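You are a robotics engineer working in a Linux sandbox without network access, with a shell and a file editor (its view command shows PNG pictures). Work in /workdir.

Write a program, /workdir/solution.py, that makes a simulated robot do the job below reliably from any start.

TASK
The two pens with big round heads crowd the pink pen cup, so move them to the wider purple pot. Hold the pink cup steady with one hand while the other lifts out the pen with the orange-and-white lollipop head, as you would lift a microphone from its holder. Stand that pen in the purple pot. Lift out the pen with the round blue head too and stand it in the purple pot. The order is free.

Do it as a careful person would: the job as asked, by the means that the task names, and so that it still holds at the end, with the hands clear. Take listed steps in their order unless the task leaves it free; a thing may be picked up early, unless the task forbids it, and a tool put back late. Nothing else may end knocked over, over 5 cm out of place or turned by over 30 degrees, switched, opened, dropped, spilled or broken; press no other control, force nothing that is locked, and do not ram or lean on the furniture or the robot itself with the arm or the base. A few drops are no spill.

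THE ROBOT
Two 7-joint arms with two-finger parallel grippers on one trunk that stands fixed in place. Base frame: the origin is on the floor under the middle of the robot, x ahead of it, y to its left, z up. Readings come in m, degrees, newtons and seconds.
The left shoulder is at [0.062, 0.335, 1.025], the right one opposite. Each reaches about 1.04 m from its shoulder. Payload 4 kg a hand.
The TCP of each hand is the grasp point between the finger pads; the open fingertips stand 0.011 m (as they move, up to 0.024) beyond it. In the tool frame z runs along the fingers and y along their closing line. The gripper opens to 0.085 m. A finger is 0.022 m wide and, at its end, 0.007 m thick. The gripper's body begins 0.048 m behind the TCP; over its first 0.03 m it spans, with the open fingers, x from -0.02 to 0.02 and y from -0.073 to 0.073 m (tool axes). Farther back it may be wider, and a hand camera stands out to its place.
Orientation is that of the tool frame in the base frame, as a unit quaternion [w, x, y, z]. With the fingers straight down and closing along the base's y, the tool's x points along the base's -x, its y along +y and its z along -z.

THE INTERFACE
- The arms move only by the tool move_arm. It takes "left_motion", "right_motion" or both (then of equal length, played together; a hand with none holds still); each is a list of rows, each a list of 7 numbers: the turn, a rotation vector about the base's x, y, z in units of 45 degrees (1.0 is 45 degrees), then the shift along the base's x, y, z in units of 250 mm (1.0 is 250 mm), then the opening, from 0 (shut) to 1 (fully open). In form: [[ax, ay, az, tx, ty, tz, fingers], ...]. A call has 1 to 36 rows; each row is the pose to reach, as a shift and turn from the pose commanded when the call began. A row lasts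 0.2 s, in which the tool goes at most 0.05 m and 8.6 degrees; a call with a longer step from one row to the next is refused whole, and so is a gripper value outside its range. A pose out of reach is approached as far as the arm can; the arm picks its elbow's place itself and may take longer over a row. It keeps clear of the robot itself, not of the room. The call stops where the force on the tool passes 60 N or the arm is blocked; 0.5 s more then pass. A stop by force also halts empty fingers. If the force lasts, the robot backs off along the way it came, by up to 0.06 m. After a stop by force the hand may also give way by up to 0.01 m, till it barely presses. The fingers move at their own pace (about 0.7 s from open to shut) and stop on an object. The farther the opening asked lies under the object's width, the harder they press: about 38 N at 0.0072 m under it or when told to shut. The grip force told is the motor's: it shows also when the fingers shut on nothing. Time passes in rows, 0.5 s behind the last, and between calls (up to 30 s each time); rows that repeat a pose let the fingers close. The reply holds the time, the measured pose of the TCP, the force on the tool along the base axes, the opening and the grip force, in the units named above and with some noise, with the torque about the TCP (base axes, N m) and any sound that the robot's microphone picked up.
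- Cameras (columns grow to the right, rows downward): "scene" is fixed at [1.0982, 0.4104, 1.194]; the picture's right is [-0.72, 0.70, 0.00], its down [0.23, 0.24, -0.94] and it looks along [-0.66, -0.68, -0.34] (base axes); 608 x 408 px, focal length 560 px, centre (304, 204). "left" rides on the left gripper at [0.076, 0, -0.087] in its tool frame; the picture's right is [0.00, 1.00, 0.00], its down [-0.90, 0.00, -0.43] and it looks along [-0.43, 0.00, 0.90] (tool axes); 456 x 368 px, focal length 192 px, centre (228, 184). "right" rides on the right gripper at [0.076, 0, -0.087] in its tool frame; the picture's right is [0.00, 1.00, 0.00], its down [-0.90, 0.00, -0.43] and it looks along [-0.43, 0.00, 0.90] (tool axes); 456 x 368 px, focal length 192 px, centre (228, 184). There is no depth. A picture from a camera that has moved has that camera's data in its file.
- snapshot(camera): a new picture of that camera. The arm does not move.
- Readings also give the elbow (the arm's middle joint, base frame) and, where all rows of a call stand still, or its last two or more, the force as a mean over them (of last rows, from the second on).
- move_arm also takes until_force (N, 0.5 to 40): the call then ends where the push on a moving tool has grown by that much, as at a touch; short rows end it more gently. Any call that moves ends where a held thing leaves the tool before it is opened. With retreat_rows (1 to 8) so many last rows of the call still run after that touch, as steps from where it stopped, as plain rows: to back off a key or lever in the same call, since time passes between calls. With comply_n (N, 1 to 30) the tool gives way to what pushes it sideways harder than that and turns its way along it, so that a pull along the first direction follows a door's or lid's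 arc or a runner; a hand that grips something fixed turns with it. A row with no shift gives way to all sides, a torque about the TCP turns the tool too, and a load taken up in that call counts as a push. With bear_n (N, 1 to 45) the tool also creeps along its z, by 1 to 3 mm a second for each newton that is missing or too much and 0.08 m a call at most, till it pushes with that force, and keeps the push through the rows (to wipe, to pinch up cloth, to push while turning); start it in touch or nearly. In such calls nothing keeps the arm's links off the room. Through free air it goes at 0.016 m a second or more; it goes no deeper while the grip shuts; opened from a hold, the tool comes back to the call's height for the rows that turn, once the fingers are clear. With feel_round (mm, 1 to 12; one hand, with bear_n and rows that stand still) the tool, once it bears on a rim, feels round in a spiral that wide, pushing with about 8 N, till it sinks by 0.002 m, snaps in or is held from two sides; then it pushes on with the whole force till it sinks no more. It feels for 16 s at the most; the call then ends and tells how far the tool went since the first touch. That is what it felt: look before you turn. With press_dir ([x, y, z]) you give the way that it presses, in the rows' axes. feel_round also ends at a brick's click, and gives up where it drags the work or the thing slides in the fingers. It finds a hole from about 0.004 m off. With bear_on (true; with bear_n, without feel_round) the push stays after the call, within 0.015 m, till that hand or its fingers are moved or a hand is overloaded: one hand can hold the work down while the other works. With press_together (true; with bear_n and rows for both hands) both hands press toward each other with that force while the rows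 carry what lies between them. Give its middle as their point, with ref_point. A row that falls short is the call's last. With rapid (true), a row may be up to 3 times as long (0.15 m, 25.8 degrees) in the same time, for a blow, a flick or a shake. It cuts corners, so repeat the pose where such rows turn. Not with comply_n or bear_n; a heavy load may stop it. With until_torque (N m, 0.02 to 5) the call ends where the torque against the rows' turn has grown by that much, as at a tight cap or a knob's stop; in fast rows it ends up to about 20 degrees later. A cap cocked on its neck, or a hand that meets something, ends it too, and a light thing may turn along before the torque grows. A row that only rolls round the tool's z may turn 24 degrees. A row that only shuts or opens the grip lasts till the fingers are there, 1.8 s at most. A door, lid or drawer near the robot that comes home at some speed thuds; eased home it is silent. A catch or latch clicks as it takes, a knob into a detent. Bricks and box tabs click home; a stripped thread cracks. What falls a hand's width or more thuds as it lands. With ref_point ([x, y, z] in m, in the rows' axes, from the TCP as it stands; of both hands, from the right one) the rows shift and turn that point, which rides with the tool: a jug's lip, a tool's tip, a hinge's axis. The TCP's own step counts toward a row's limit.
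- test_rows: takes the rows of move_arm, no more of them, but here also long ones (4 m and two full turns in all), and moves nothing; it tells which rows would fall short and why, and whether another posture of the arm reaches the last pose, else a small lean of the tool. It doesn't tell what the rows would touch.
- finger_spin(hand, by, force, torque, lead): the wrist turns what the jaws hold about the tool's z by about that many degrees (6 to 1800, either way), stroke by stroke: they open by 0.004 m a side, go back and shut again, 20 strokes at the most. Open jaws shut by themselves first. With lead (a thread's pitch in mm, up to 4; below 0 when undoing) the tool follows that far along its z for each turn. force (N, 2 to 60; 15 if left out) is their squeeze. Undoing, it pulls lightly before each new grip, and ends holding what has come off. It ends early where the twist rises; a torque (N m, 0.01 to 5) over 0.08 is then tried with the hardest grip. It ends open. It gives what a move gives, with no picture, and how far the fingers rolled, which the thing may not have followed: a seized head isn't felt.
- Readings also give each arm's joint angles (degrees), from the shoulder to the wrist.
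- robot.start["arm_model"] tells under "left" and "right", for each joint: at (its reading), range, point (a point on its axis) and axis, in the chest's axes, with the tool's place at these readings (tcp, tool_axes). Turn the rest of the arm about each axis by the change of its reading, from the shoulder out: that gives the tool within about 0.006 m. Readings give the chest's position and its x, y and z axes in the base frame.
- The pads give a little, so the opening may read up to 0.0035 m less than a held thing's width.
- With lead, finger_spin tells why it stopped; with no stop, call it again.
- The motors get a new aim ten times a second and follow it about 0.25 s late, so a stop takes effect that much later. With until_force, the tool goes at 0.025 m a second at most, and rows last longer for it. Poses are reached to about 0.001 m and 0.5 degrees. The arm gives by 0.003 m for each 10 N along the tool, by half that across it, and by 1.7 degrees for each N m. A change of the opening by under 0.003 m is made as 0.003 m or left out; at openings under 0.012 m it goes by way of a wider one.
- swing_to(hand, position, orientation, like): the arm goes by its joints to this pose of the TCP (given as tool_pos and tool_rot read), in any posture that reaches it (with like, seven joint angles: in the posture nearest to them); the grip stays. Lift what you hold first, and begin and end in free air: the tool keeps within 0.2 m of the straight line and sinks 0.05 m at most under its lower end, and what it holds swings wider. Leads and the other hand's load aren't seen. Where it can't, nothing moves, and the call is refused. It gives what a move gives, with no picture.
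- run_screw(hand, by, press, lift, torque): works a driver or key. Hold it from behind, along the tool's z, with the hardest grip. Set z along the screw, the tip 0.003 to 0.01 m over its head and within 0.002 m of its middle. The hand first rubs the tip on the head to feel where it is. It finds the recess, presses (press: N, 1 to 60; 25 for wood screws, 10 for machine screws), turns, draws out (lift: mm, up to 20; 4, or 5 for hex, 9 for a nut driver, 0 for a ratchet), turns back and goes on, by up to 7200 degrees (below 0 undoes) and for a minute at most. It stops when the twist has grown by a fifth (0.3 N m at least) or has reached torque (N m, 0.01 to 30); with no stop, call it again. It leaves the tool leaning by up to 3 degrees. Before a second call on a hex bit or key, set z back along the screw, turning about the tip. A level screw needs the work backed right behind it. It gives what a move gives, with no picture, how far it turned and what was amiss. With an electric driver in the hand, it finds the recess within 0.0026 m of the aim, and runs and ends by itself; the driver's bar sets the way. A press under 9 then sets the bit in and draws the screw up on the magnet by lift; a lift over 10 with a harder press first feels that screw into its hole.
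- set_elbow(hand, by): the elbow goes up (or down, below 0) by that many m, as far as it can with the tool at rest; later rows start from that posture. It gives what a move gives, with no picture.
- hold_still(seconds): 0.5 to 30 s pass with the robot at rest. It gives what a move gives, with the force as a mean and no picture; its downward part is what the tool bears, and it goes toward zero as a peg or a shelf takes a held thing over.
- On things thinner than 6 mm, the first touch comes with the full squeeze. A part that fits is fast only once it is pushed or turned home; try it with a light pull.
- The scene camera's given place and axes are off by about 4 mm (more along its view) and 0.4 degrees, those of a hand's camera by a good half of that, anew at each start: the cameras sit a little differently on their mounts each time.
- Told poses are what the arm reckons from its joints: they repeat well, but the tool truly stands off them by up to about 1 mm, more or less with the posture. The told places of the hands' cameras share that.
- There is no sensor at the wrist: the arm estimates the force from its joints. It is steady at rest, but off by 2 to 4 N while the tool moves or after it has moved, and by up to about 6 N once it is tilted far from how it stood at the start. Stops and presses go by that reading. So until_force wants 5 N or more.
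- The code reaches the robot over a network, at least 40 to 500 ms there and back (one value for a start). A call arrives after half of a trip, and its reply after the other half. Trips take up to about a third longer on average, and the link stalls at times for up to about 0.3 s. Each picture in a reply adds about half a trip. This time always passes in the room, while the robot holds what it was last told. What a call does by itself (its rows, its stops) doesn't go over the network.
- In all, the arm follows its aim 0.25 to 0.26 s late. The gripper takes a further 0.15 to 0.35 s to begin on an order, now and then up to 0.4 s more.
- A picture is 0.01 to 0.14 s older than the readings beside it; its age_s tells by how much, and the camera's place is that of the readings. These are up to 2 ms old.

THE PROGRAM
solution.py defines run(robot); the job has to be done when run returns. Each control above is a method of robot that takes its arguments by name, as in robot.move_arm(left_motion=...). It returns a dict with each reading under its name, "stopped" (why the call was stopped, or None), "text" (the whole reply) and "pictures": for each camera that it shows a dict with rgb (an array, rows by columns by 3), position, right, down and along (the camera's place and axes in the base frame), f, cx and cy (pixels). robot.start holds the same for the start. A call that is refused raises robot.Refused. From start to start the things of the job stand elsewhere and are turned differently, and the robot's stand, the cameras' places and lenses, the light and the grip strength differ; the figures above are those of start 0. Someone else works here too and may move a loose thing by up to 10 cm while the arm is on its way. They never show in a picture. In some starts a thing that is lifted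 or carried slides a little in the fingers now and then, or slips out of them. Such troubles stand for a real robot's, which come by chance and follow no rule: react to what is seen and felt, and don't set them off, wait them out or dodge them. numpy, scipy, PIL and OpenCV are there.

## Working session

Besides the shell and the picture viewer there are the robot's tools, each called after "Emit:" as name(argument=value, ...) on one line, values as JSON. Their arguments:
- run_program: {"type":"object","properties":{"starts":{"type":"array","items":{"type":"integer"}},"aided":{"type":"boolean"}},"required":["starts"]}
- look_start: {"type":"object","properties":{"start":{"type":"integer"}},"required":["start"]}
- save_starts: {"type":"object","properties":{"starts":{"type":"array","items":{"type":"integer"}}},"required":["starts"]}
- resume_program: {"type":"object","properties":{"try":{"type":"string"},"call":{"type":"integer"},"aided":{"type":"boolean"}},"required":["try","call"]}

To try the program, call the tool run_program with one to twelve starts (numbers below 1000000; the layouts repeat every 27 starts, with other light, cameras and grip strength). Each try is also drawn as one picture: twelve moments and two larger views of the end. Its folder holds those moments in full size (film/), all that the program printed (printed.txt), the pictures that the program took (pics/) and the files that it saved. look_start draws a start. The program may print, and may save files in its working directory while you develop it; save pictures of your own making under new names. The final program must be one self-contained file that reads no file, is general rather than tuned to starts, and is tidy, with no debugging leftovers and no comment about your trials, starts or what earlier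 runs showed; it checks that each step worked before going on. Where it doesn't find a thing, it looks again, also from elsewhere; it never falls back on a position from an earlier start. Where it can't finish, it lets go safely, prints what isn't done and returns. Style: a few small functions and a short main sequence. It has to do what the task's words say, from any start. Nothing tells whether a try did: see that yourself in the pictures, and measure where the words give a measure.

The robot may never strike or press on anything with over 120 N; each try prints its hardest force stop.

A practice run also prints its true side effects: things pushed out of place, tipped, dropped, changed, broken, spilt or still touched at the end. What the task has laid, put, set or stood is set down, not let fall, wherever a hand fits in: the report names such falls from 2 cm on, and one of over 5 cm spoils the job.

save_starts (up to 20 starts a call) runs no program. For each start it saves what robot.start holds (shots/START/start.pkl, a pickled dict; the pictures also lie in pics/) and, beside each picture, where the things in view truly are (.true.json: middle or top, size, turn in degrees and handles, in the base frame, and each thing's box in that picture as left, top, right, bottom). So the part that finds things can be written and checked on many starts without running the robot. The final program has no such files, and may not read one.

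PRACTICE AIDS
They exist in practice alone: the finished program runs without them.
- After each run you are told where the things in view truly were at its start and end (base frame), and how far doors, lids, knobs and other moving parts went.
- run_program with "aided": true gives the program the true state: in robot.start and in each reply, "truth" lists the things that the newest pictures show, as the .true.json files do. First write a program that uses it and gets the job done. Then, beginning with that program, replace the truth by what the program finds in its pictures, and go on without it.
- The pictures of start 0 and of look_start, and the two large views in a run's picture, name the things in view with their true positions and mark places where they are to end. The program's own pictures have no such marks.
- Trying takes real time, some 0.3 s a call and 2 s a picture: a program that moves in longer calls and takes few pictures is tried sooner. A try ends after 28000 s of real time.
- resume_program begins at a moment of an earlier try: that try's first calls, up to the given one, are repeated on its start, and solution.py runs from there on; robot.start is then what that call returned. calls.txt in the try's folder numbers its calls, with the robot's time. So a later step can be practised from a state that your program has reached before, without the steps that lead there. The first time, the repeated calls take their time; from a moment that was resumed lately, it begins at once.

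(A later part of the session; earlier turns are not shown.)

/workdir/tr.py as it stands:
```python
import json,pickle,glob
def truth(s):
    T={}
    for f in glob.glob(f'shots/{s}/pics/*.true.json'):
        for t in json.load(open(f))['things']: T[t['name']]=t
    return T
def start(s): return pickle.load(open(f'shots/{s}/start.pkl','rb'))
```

View /workdir/pics/m_scene0.png

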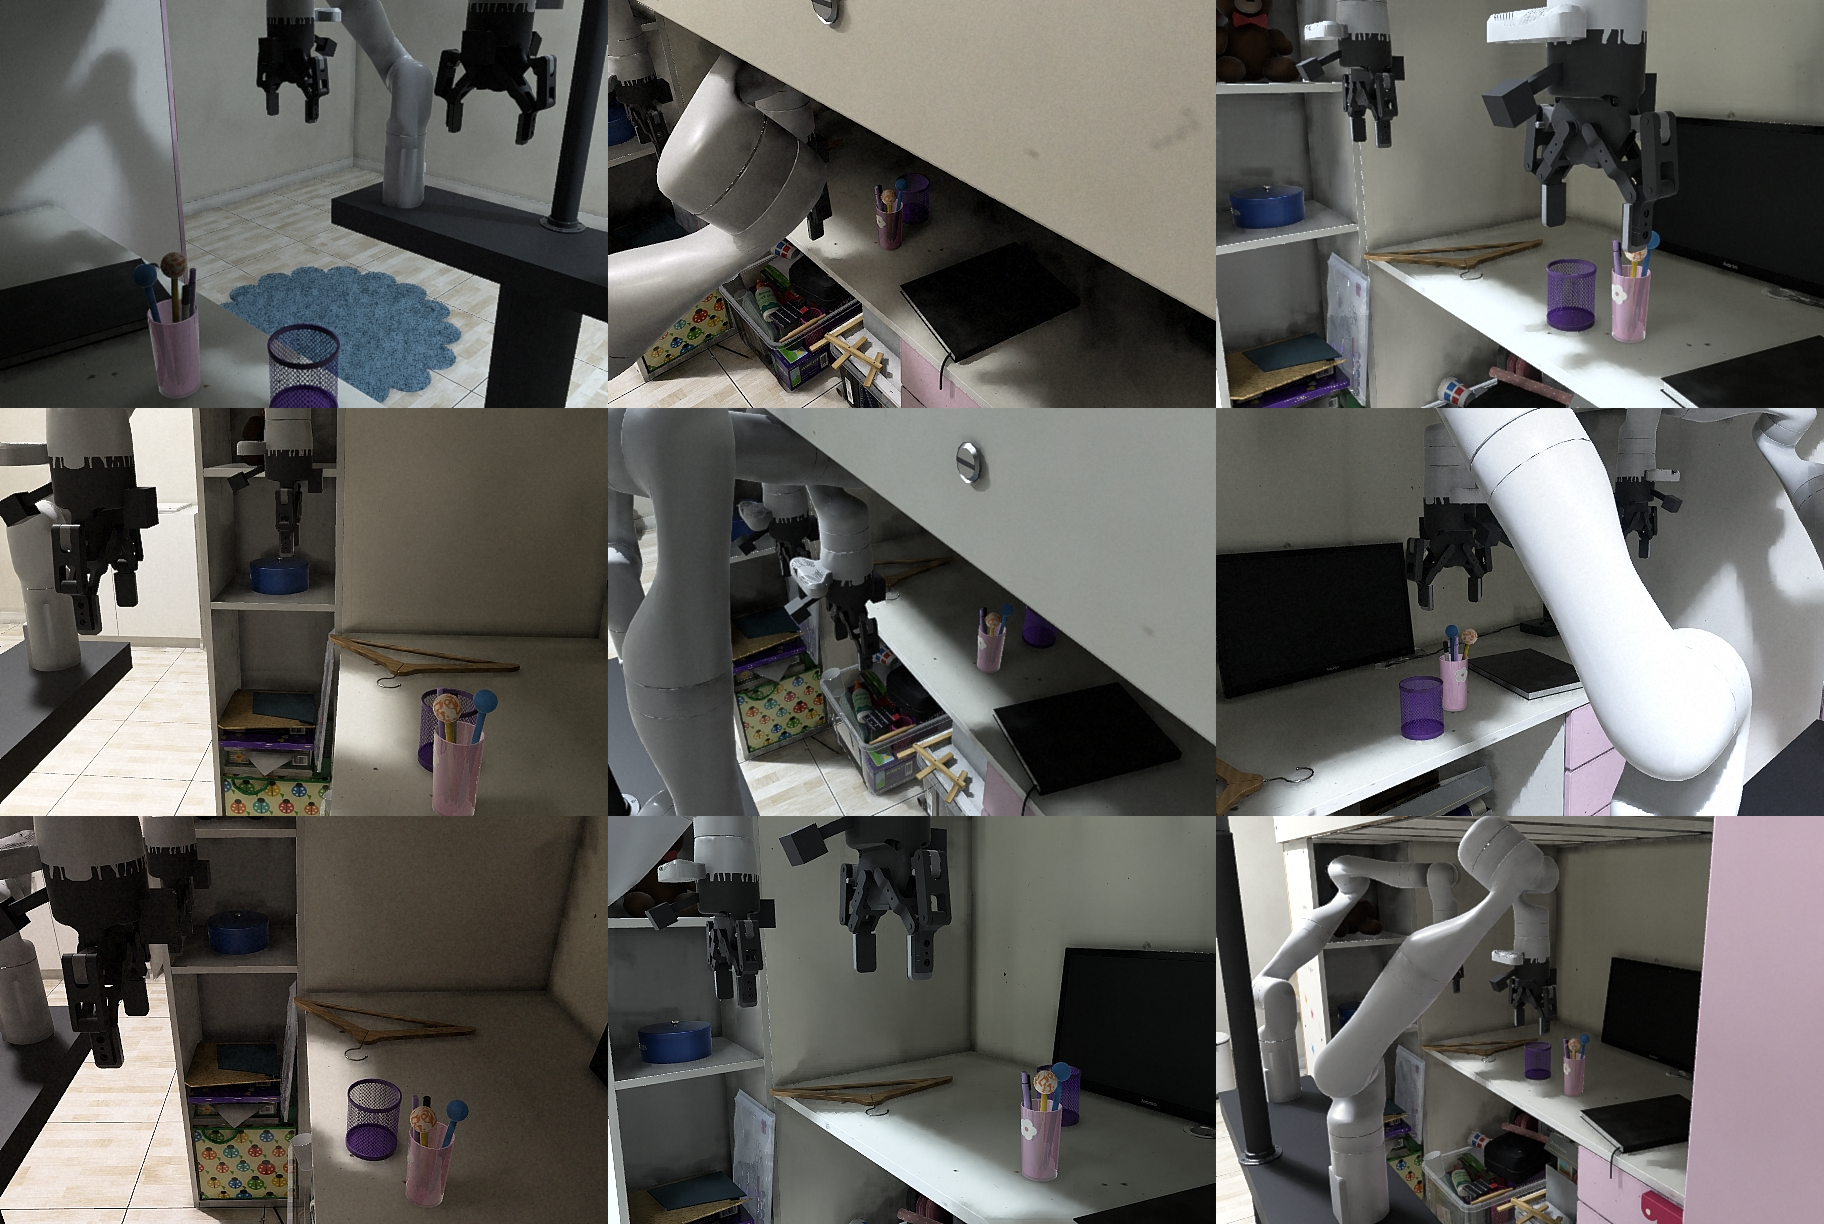

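View /workdir/pics/m_scene1.png

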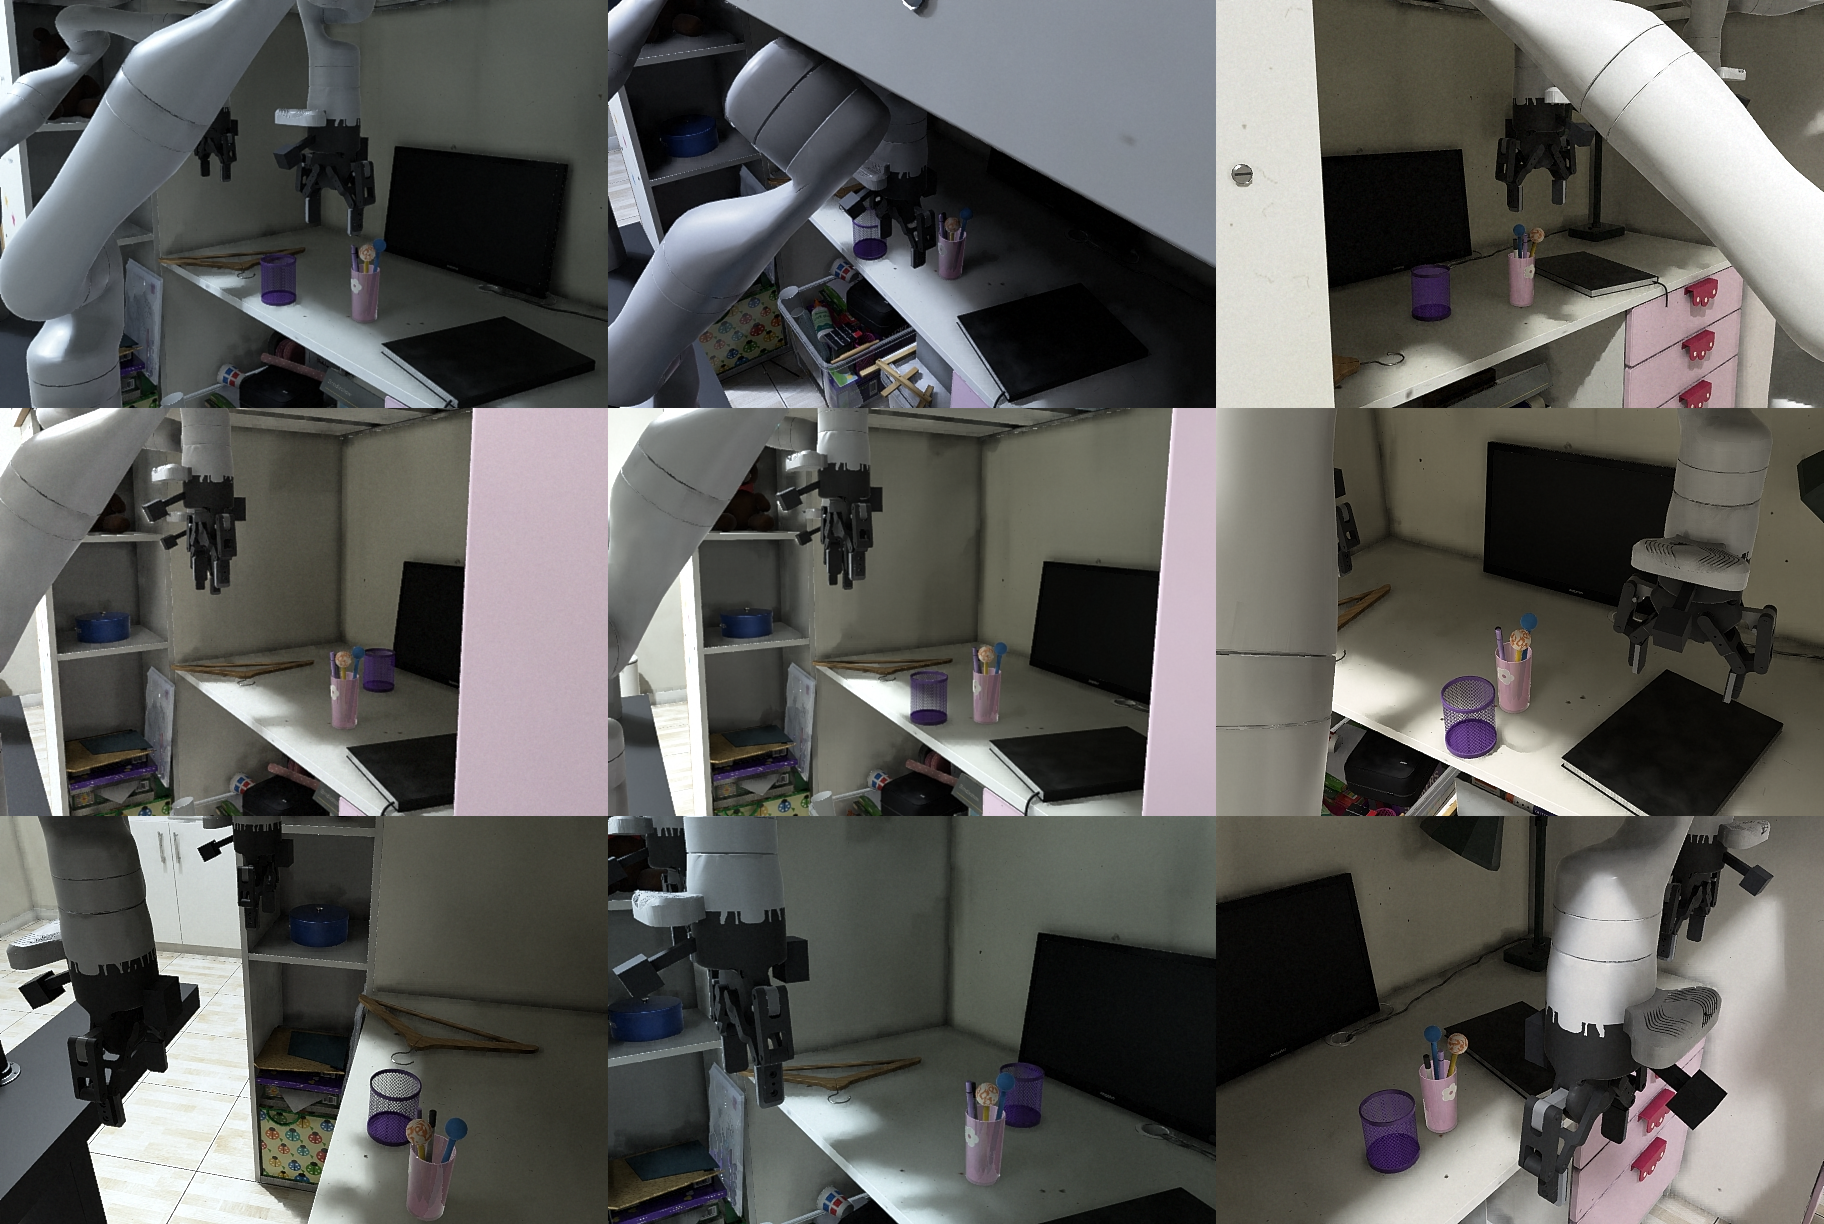

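View /workdir/pics/m_scene2.png

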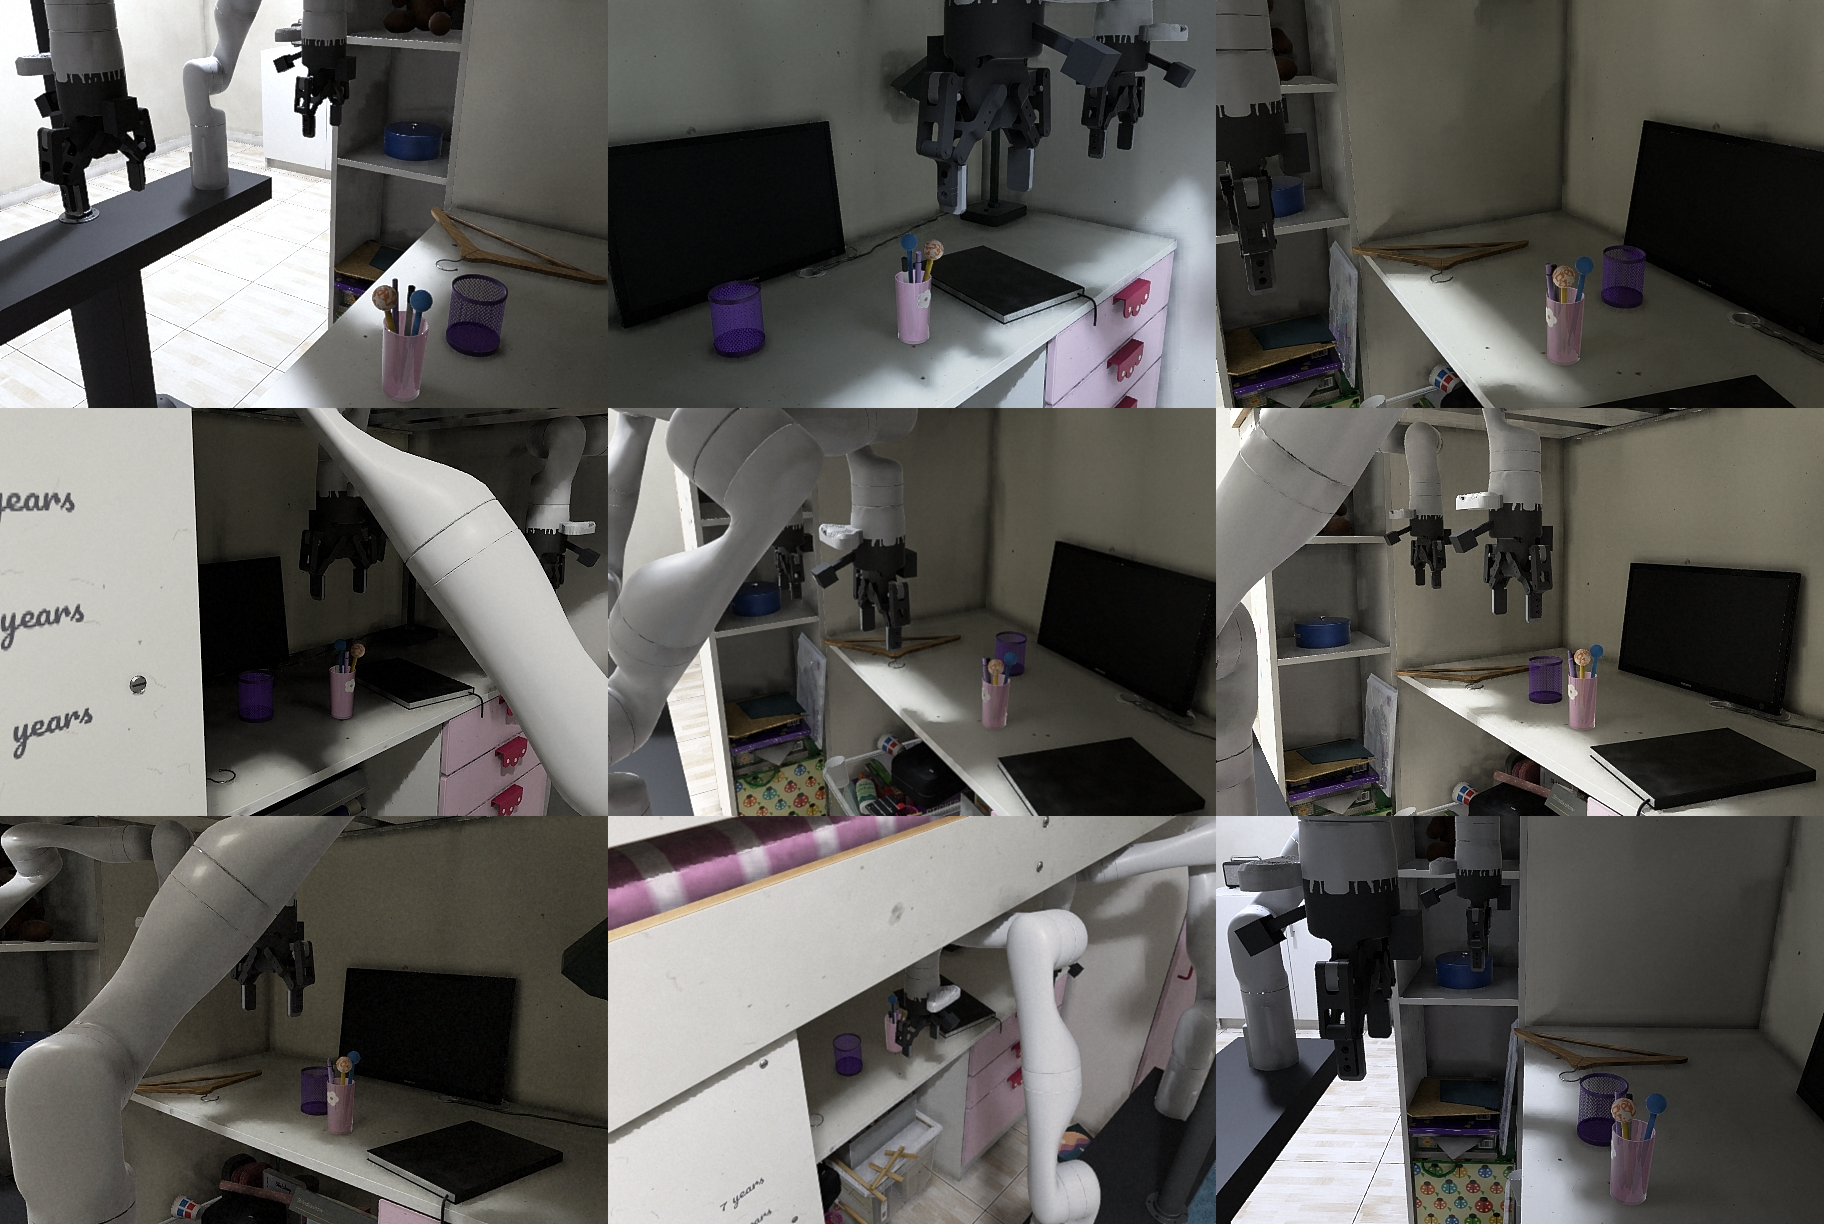

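View /workdir/pics/m_left0.png

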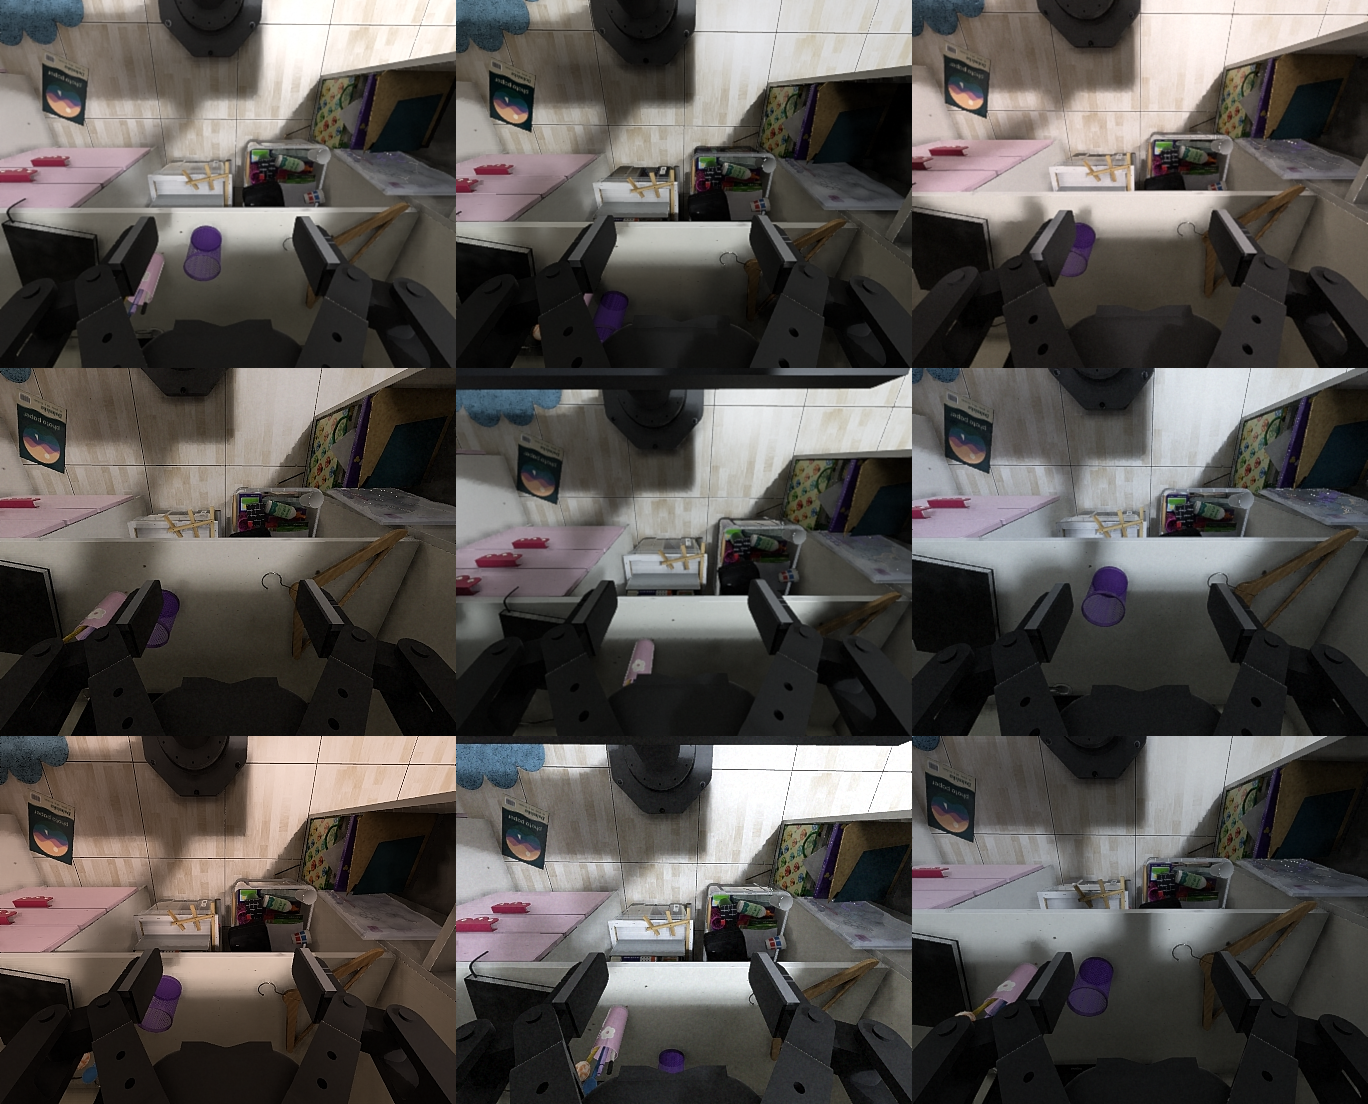

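```bash
cd /workdir; cat >> tr.py <<'E'
import numpy as np
def proj(p,X):
    d=np.asarray(X,float)-p['position']
    z=d@p['along']
    return np.stack([p['cx']+p['f']*(d@p['right'])/z,p['cy']+p['f']*(d@p['down'])/z],-1)
E
python3 -c "
from tr import *
import cv2
from PIL import Image
ims=[]
for s in [0,3,6,7,15,17,18,19,20,26]:
    p=start(s)['pictures']['scene']; T=truth(s)
    c=np.array(T['pink pen cup']['centre'])+[0,0,.035]
    u,v=proj(p,c); z=(c-p['position'])@p['along']; k=p['f']/z
    h=0.11*k; w=h*0.6
    M=np.array([[180/w,0,180-u*180/w],[0,300/h,300-v*300/h]])
    im=cv2.warpAffine(p['rgb'],M,(360,600),flags=cv2.INTER_CUBIC)
    im=(255*(im/255.)**0.7).astype('uint8')
    ims.append(im)
Image.fromarray(np.vstack([np.hstack(ims[:5]),np.hstack(ims[5:])])).save('pics/z.png')
"
```

```text
(no output)
```

View /workdir/pics/z.png

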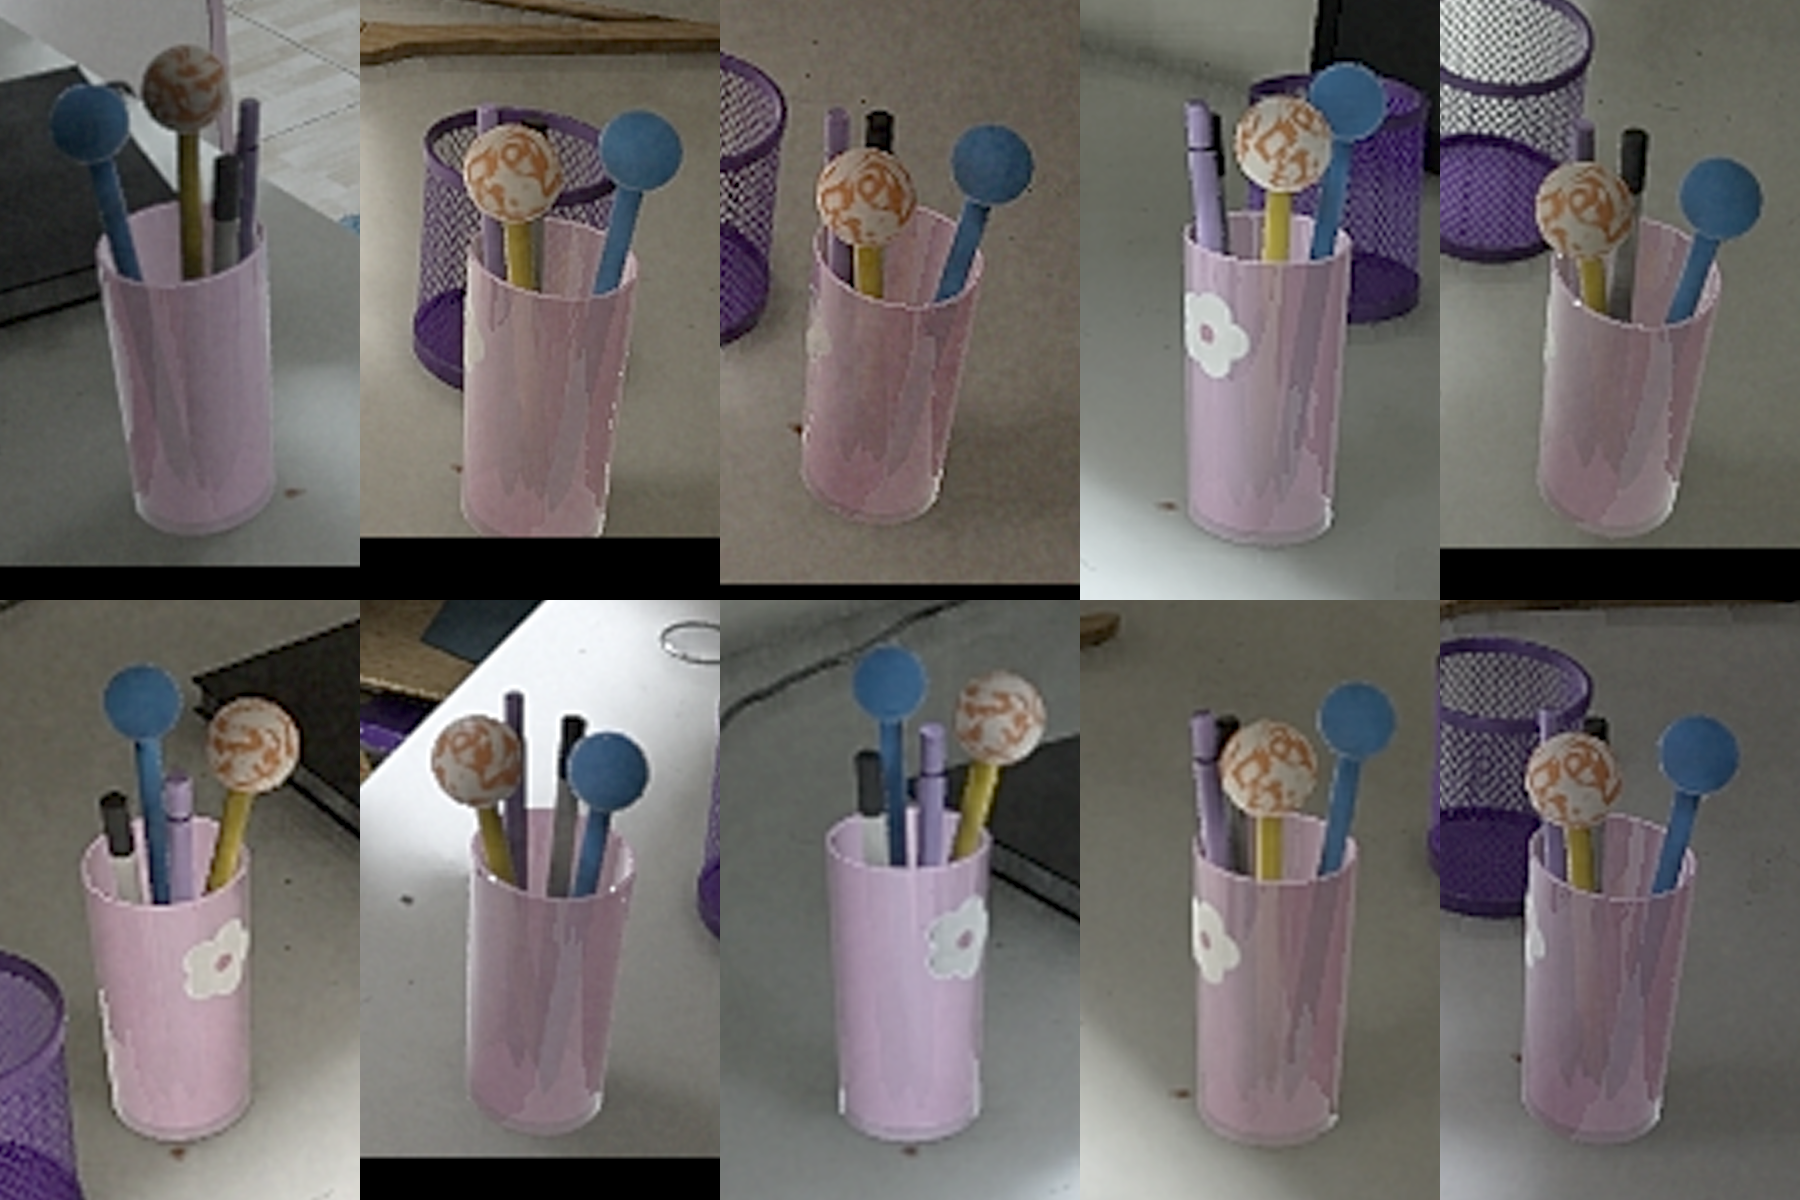

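```bash
cd /workdir; cat >> tr.py <<'E'
def ray(p,u,v):
    d=p['along']+p['right']*(u-p['cx'])/p['f']+p['down']*(v-p['cy'])/p['f']
    return d/np.linalg.norm(d)
def tri(rs):
    A=np.zeros((3,3));b=np.zeros(3)
    for o,d in rs:
        M=np.eye(3)-np.outer(d,d);A+=M;b+=M@o
    X=np.linalg.solve(A,b)
    return X,[round(float(np.linalg.norm(np.cross(X-o,d))),4) for o,d in rs]
E
python3 -c "
from tr import *
np.set_printoptions(precision=4,suppress=True)
def off(s):
    c=truth(s)['pink pen cup']['centre']; return np.array([c[0],c[1],0])
A=[];b=[]
for s,pts in [(1,[(30,0),(607,340)]),(4,[(157,0),(607,322)]),(10,[(135,0),(607,262)]),(25,[(0,295),(400,115)])]:
    p=start(s)['pictures']['scene']; o=p['position']-off(s)
    for u,v in pts:
        d=ray(p,u,v); n=np.array([-d[2],d[0]]);n/=np.linalg.norm(n)
        print(s,o,d[2]/d[0]); A.append(n);b.append(n@o[[0,2]])
x=np.linalg.lstsq(np.array(A),np.array(b),rcond=None)[0];print('bed edge rel cup',x,np.array(A)@x-b)
def T(obs): return tri([(start(s)['pictures']['scene']['position']-off(s),ray(start(s)['pictures']['scene'],u,v)) for s,u,v in obs])
print('monitor top left',T([(9,395,147),(23,415,155),(20,428,120),(16,430,118),(14,272,35)]))
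print('monitor top right',T([(9,568,163),(23,585,165),(19,222,122),(11,247,150),(17,135,58)]))
print('monitor bot right',T([(9,551,295),(23,565,305),(19,237,252),(11,256,258),(17,158,188)]))
print('monitor bot left',T([(9,384,256),(23,402,263),(20,410,260),(19,14,326),(14,267,165)]))
print('desk front left',T([(9,162,262),(23,182,266),(20,138,250),(3,331,228),(6,296,183)]))
print('desk back left',T([(20,346,210),(3,602,230),(6,548,175),(7,364,235)]))
print('lamp shade',T([(17,228,52),(24,606,182)]))
# heads from zoom montage
obs={'lolli':[(185,87),(511,173),(866,197),(1283,143),(1583,210),(253,745),(475,760),(1001,717),(1268,768),(1574,780)],
'blue':[(89,123),(641,150),(991,165),(1346,101),(1721,198),(142,702),(609,771),(889,684),(1356,720),(1699,755)],
'lilac':[(250,101),(487,106),(837,112),(1197,102),(1584,120),(178,777),(513,693),(930,729),(1204,713),(1548,711)],
'white':[(227,157),(534,120),(879,114),(1214,116),(1635,133),(113,797),(574,718),(867,754),(1227,718),(1596,720)]}
S=[0,3,6,7,15,17,18,19,20,26]
for n,o in obs.items():
    L=[]
    for i,(s,(U,V)) in enumerate(zip(S,o)):
        p=start(s)['pictures']['scene']; c=np.array(truth(s)['pink pen cup']['centre'])+[0,0,.035]
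        u,v=proj(p,c); z=(c-p['position'])@p['along']; h=0.11*p['f']/z
        L.append((s,u+(U-360*(i%5)-180)*h/300,v+(V-600*(i//5)-300)*h/300))
    print(n,T(L))
for s in range(27):
    d=start(s);print(s,d['left_joint angles'],d['left_elbow'],d['right_joint angles'],d['right_elbow'],np.array(truth(s)['pen pot']['centre'])[:2]-off(s)[:2])
"
```

```text
1 [-0.6505 -0.783   1.5462] -0.8336655702298109
1 [-0.6505 -0.783   1.5462] -0.8946371084289317
4 [-0.6582 -0.7884  1.572 ] -0.942021928428628
4 [-0.6582 -0.7884  1.572 ] -0.9021057411614893
10 [-0.6485 -0.7814  1.5314] -0.5958439249111297
10 [-0.6485 -0.7814  1.5314] -0.6711686678240022
25 [-0.9414  0.9813  1.8098] -0.8153333396805963
25 [-0.9414  0.9813  1.8098] -0.9653257202765699
bed edge rel cup [-0.5943  1.5022] [ 0.0022  0.0047 -0.007  -0.009   0.0026  0.0059 -0.0191  0.0198]
monitor top left (array([0.4261, 0.3191, 1.0434]), [0.0042, 0.0055, 0.0097, 0.0092, 0.0088])
monitor top right (array([ 0.4345, -0.186 ,  1.0427]), [0.0027, 0.0022, 0.0043, 0.0012, 0.0048])
monitor bot right (array([ 0.4055, -0.1857,  0.7364]), [0.0073, 0.0062, 0.0105, 0.0122, 0.0136])
monitor bot left (array([0.3938, 0.3173, 0.7244]), [0.0099, 0.0128, 0.0189, 0.0093, 0.012])
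desk front left (array([-0.1775,  0.6266,  0.7353]), [0.0036, 0.0045, 0.0081, 0.0023, 0.0105])
desk back left (array([0.4567, 0.678 , 0.731 ]), [0.0062, 0.005, 0.0105, 0.0009])
lamp shade (array([ 0.3864, -0.3996,  1.0166]), [0.0001, 0.0001])
lolli (array([-0.0211, -0.0268,  0.8856]), [0.0042, 0.0026, 0.0034, 0.003, 0.0051, 0.0051, 0.0031, 0.0038, 0.0039, 0.0043])
blue (array([ 0.0239, -0.0162,  0.8906]), [0.0042, 0.0026, 0.0036, 0.0036, 0.0051, 0.0049, 0.0027, 0.0032, 0.0039, 0.0049])
lilac (array([-0.0238,  0.0124,  0.8924]), [0.0046, 0.0024, 0.0039, 0.0025, 0.0044, 0.0047, 0.0026, 0.0027, 0.0053, 0.0056])
white (array([-0.0045,  0.0246,  0.8818]), [0.0051, 0.0025, 0.0048, 0.0029, 0.0048, 0.005, 0.0028, 0.0027, 0.0043, 0.0047])
0 [24.8, 23.5, -12.6, 78.6, 5.1, 78.5, 142.6] [0.2141, 0.265, 1.4107] [-36.5, 37.5, -78.7, 90.0, 36.9, 83.0, 135.4] [0.255, -0.4881, 1.363] [-0.077  0.148]
1 [3.8, 15.5, -24.3, 95.1, 6.8, 70.9, 150.3] [0.17, 0.3291, 1.4311] [142.6, -46.2, 84.4, 86.7, 46.3, 96.2, 125.9] [0.3039, -0.503, 1.3208] [0.114 0.048]
2 [53.2, 27.5, 63.2, 84.3, -24.6, 83.1, -169.7] [0.186, 0.176, 1.3959] [-37.5, 37.6, -79.5, 90.5, 37.2, 83.2, 135.4] [0.2529, -0.4919, 1.3621] [-0.038  0.095]
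3 [-4.0, 34.7, -35.7, 69.6, 19.6, 81.5, 150.4] [0.2949, 0.3531, 1.3729] [-20.5, 22.7, -59.6, 95.3, 20.4, 73.7, 137.0] [0.2039, -0.393, 1.4151] [0.008 0.111]
4 [13.6, 9.7, -23.8, 102.1, 4.2, 69.1, 141.3] [0.128, 0.32, 1.44] [30.6, 11.2, -6.9, 99.4, 1.5, 69.6, 142.2] [0.132, -0.2931, 1.4379] [0.171 0.023]
5 [-10.4, 35.3, -54.5, 77.1, 28.5, 81.7, 137.1] [0.2939, 0.381, 1.371] [140.0, -47.5, 80.1, 87.5, 47.4, 99.1, 125.2] [0.301, -0.5187, 1.3129] [-0.056  0.126]
6 [3.2, 20.3, -32.5, 90.2, 11.3, 72.8, 142.6] [0.203, 0.3279, 1.4211] [136.5, -43.6, 80.1, 85.3, 43.6, 100.4, 129.6] [0.2741, -0.519, 1.3341] [-0.062  0.109]
7 [44.7, 12.0, 9.0, 98.1, -2.0, 70.0, 144.6] [0.127, 0.272, 1.436] [-30.0, 39.6, -95.2, 88.6, 39.5, 94.3, 116.8] [0.2822, -0.4719, 1.3529] [0.203 0.141]
8 [-22.7, 45.4, -80.8, 81.0, 44.7, 89.8, 125.6] [0.328, 0.4539, 1.3249] [-41.3, 39.3, -84.4, 92.4, 39.3, 84.6, 134.2] [0.2491, -0.511, 1.354] [-0.004  0.169]
9 [-16.6, 44.4, -74.9, 77.0, 42.5, 89.0, 126.4] [0.335, 0.422, 1.33] [-54.1, 37.5, -89.8, 98.6, 37.9, 83.1, 139.1] [0.1981, -0.5408, 1.3619] [-0.084  0.194]
10 [2.4, 35.7, -46.1, 61.8, 24.8, 91.6, 138.1] [0.3018, 0.327, 1.369] [-49.5, 38.0, -87.7, 96.4, 38.3, 83.5, 137.4] [0.216, -0.531, 1.36] [-0.107  0.174]
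11 [-17.8, 47.2, -80.2, 77.4, 46.3, 91.6, 123.6] [0.3471, 0.4329, 1.3153] [-31.8, 41.8, -87.3, 80.4, 42.1, 95.2, 130.1] [0.288, -0.4851, 1.3429] [0.078 0.188]
12 [0.8, 34.7, -41.6, 72.0, 22.5, 81.4, 139.5] [0.2962, 0.333, 1.373] [138.3, -39.3, 76.0, 94.2, 38.2, 95.5, 118.1] [0.262, -0.4959, 1.3539] [0.225 0.171]
13 [-10.0, 36.8, -48.3, 71.4, 26.8, 82.9, 144.5] [0.303, 0.3801, 1.3639] [140.0, -38.7, 77.1, 92.7, 38.0, 96.0, 118.2] [0.2641, -0.488, 1.3571] [-0.109  0.059]
14 [11.1, 35.2, -29.7, 66.9, 16.7, 82.0, 141.4] [0.296, 0.2899, 1.371] [24.5, 35.1, 65.1, 80.8, -31.7, 83.8, -140.1] [0.288, -0.236, 1.3659] [-0.112  0.013]
15 [69.7, 24.5, 63.7, 86.6, 157.9, -82.5, -5.1] [0.131, 0.1649, 1.405] [-49.0, 39.0, -88.7, 96.2, 39.2, 84.3, 136.2] [0.222, -0.5339, 1.3561] [-0.062  0.154]
16 [164.2, -47.9, 79.6, 78.6, 49.2, 105.3, 107.4] [0.359, 0.4038, 1.311] [-9.0, 16.7, -39.7, 96.2, 11.2, 71.0, 146.8] [0.1739, -0.355, 1.429] [0.19  0.115]
17 [32.5, 11.0, -4.6, 99.3, 0.9, 69.7, 142.6] [0.1301, 0.2922, 1.4379] [134.8, -44.3, 80.4, 88.8, 44.0, 97.5, 129.1] [0.271, -0.5281, 1.33] [0.001 0.103]
18 [9.5, 34.4, -30.6, 68.5, 16.8, 81.4, 142.0] [0.2929, 0.298, 1.3739] [-45.0, 45.2, -89.6, 90.0, 45.2, 89.7, 135.4] [0.259, -0.5461, 1.3261] [0.052 0.162]
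19 [-108.3, -41.9, -78.0, 84.6, -41.9, 102.0, -156.0] [0.14, 0.0559, 1.3341] [148.2, -45.1, 87.7, 81.4, 45.7, 97.7, 126.2] [0.3161, -0.4748, 1.326] [0.192 0.213]
20 [5.7, 9.5, -32.0, 103.0, 5.4, 69.0, 140.8] [0.1259, 0.33, 1.44] [19.4, 0.4, -7.5, 111.4, 0.2, 68.1, 152.8] [0.0631, -0.335, 1.4459] [0.216 0.117]
21 [-18.0, 39.1, -75.0, 69.7, 37.8, 96.6, 132.2] [0.3051, 0.42, 1.355] [132.2, -41.9, 76.0, 106.4, 40.5, 86.7, 116.5] [0.2532, -0.5281, 1.3421] [0.126 0.151]
22 [10.9, 18.1, -20.5, 91.1, 6.6, 71.9, 147.5] [0.1881, 0.3111, 1.4249] [125.9, -40.8, 78.7, 91.6, 40.2, 96.1, 134.4] [0.227, -0.5421, 1.3477] [0.2   0.209]
23 [-17.4, 37.0, -56.9, 75.9, 30.6, 82.9, 142.3] [0.295, 0.4121, 1.3639] [-42.8, 39.6, -85.6, 93.2, 39.6, 84.8, 134.2] [0.2451, -0.5169, 1.353] [0.044 0.198]
24 [-16.6, 48.2, -80.9, 76.4, 47.4, 92.5, 122.7] [0.3528, 0.428, 1.3101] [135.5, -39.1, 77.7, 99.8, 38.1, 90.0, 118.8] [0.2531, -0.5049, 1.355] [0.068 0.123]
25 [31.4, 24.4, 20.9, 81.5, -8.8, 75.6, 169.9] [0.2131, 0.243, 1.4069] [-6.3, 16.1, -36.1, 96.2, 10.0, 71.0, 147.9] [0.1708, -0.349, 1.4299] [0.034 0.162]
26 [-14.6, 38.8, -64.1, 77.5, 34.5, 84.3, 132.6] [0.308, 0.404, 1.356] [129.4, -39.8, 84.5, 92.4, 39.5, 91.6, 134.5] [0.236, -0.5269, 1.352] [-0.021  0.162]
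```

```bash
cd /workdir; cat > kin.py <<'E'
from tr import *
from scipy.spatial.transform import Rotation as Rot
from scipy.optimize import least_squares
M=start(0)['arm_model']; CH=np.array([0,0,1.0248])
def fk(h,q,full=False):
    m=M[h];R=np.eye(3);t=np.zeros(3);P=[]
    for a,p,q0,qi in zip(m['axis'],m['point'],m['at'],q):
        a=np.array(a);p=np.array(p);P.append(R@p+t+CH)
        r=Rot.from_rotvec(a/np.linalg.norm(a)*np.radians(qi-q0)).as_matrix()
        t=t+R@(p-r@p);R=R@r
    o=(R@m['tcp']+t+CH,R@np.array(m['tool_axes']).T)
    return o+(np.array(P),) if full else o
def aim(yaw,pitch):
    return Rot.from_euler('ZY',[yaw,pitch],degrees=True).as_matrix()@np.array([[0,0,1],[0,-1,0],[1,0,0.]])
def ik(h,p,R,q0):
    def f(q):
        a,b=fk(h,q);return np.r_[(a-p)*1000,Rot.from_matrix(b@R.T).as_rotvec()*300,(q-q0)*.01]
    r=least_squares(f,np.array(q0,float));return r.x,np.abs(r.fun[:6]).max()
if __name__=='__main__':
    np.set_printoptions(precision=3,suppress=True)
    for s in [1,15,19]:
        d=start(s);print(fk('left',d['left_joint angles'])[0],d['left_tool_pos'],fk('right',d['right_joint angles'])[0],d['right_tool_pos'])
    for h,p,y,pt in [('left',(.52,.16,1.0),-20,40),('left',(.55,.16,1.02),-20,45),('right',(.52,-.24,1.0),35,40),('right',(.55,-.24,1.02),35,45),('right',(.8,-.03,.79),65,10),('right',(.7,-.13,.79),65,10),('left',(.78,-.15,.886),-20,35),('left',(.78,-.15,.886),10,35),('left',(1.,.08,1.),-15,30),('left',(.59,.04,.89),-15,30)]:
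        q,e=ik(h,np.array(p),aim(y,pt),[10,20,0,100,0,20,-20]);print(h,p,y,pt,q,round(e,2),fk(h,q,1)[2][[3,5]].ravel())
E
python3 kin.py
python3 -c "
from tr import *
import cv2
from PIL import Image
from scipy.spatial.transform import Rotation as Rot
# orthorectify gripper on its x-z plane
ims=[]
for s,h,ax in [(3,'right',0),(26,'right',0),(15,'right',0),(3,'left',0),(14,'right',1)]:
    d=start(s);p=d['pictures']['scene'];q=d[h+'_tool_rot'];R=Rot.from_quat(q[1:]+q[:1]).as_matrix()
    a,z=np.meshgrid(np.arange(-120,120,.6)/1000,np.arange(-340,30,.6)/1000)
    X=np.array(d[h+'_tool_pos'])+a[...,None]*R[:,ax]+z[...,None]*R[:,2]
    uv=proj(p,X).astype('float32');im=cv2.remap(p['rgb'],uv[...,0],uv[...,1],cv2.INTER_CUBIC);im=(255*(im/255.)**0.5).astype('uint8')
    for k in range(-120,120,20): 
        x=int((k+120)/.6);im[::4,x]=(255,0,0);cv2.putText(im,str(k),(x,610),0,.3,(255,255,0))
    for k in range(-340,30,20):
        y=int((k+340)/.6);im[y,::4]=(255,0,0);cv2.putText(im,str(k),(0,y),0,.35,(255,255,0))
    ims.append(im)
Image.fromarray(np.hstack(ims)).save('pics/z.png')
"
```

```text
[0.425 0.177 1.019] [0.4249, 0.1766, 1.0186] [ 0.484 -0.247  1.05 ] [0.4841, -0.2478, 1.0505]
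[0.441 0.13  1.053] [0.4408, 0.131, 1.053] [ 0.444 -0.312  1.019] [0.4441, -0.3128, 1.0191]
[0.424 0.175 1.086] [0.4249, 0.1756, 1.086] [ 0.496 -0.222  1.063] [0.4963, -0.2224, 1.0632]
left (0.52, 0.16, 1.0) -20 40 [ 22.359   7.326   2.378 133.364   1.031 -10.683  -1.247] 0.0 [0.112 0.314 1.442 0.297 0.241 1.199]
left (0.55, 0.16, 1.02) -20 45 [  8.413   8.577 -11.052 121.687   8.135   4.944  -6.484] 0.0 [0.122 0.326 1.441 0.344 0.235 1.239]
right (0.52, -0.24, 1.0) 35 40 [-67.887  29.523 -77.893 129.237  28.435   0.937  10.071] 0.0 [ 0.126 -0.521  1.394  0.326 -0.376  1.199]
right (0.55, -0.24, 1.02) 35 45 [-62.36   27.386 -75.301 118.474  14.049  14.055  21.204] 0.0 [ 0.138 -0.501  1.401  0.371 -0.366  1.239]
right (0.8, -0.03, 0.79) 65 10 [  4.205  81.074   4.647  60.391  70.978 -68.037 -38.538] 0.0 [ 0.475 -0.305  1.089  0.671 -0.306  0.844]
right (0.7, -0.13, 0.79) 65 10 [-11.015  74.631  -3.998  84.624  80.63  -71.785 -20.097] 0.0 [ 0.457 -0.413  1.137  0.571 -0.406  0.844]
left (0.78, -0.15, 0.886) -20 35 [ 51.197  60.965  26.803  65.605  -0.477   4.872 -28.256] 0.0 [ 0.296  0.046  1.227  0.542 -0.063  1.064]
left (0.78, -0.15, 0.886) 10 35 [ 56.316  74.166  34.483  34.13   20.041  48.13  -74.421] 0.0 [ 0.29  -0.004  1.136  0.53  -0.194  1.064]
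left (1.0, 0.08, 1.0) -15 30 [14.199 68.515 -2.718 26.04   3.348 25.476 -0.926] 0.01 [0.441 0.239 1.179 0.741 0.15  1.155]
left (0.59, 0.04, 0.89) -15 30 [ 48.316  39.994  12.876 125.817 -23.15  -43.093  -2.087] 0.0 [0.245 0.131 1.346 0.331 0.11  1.045]
```

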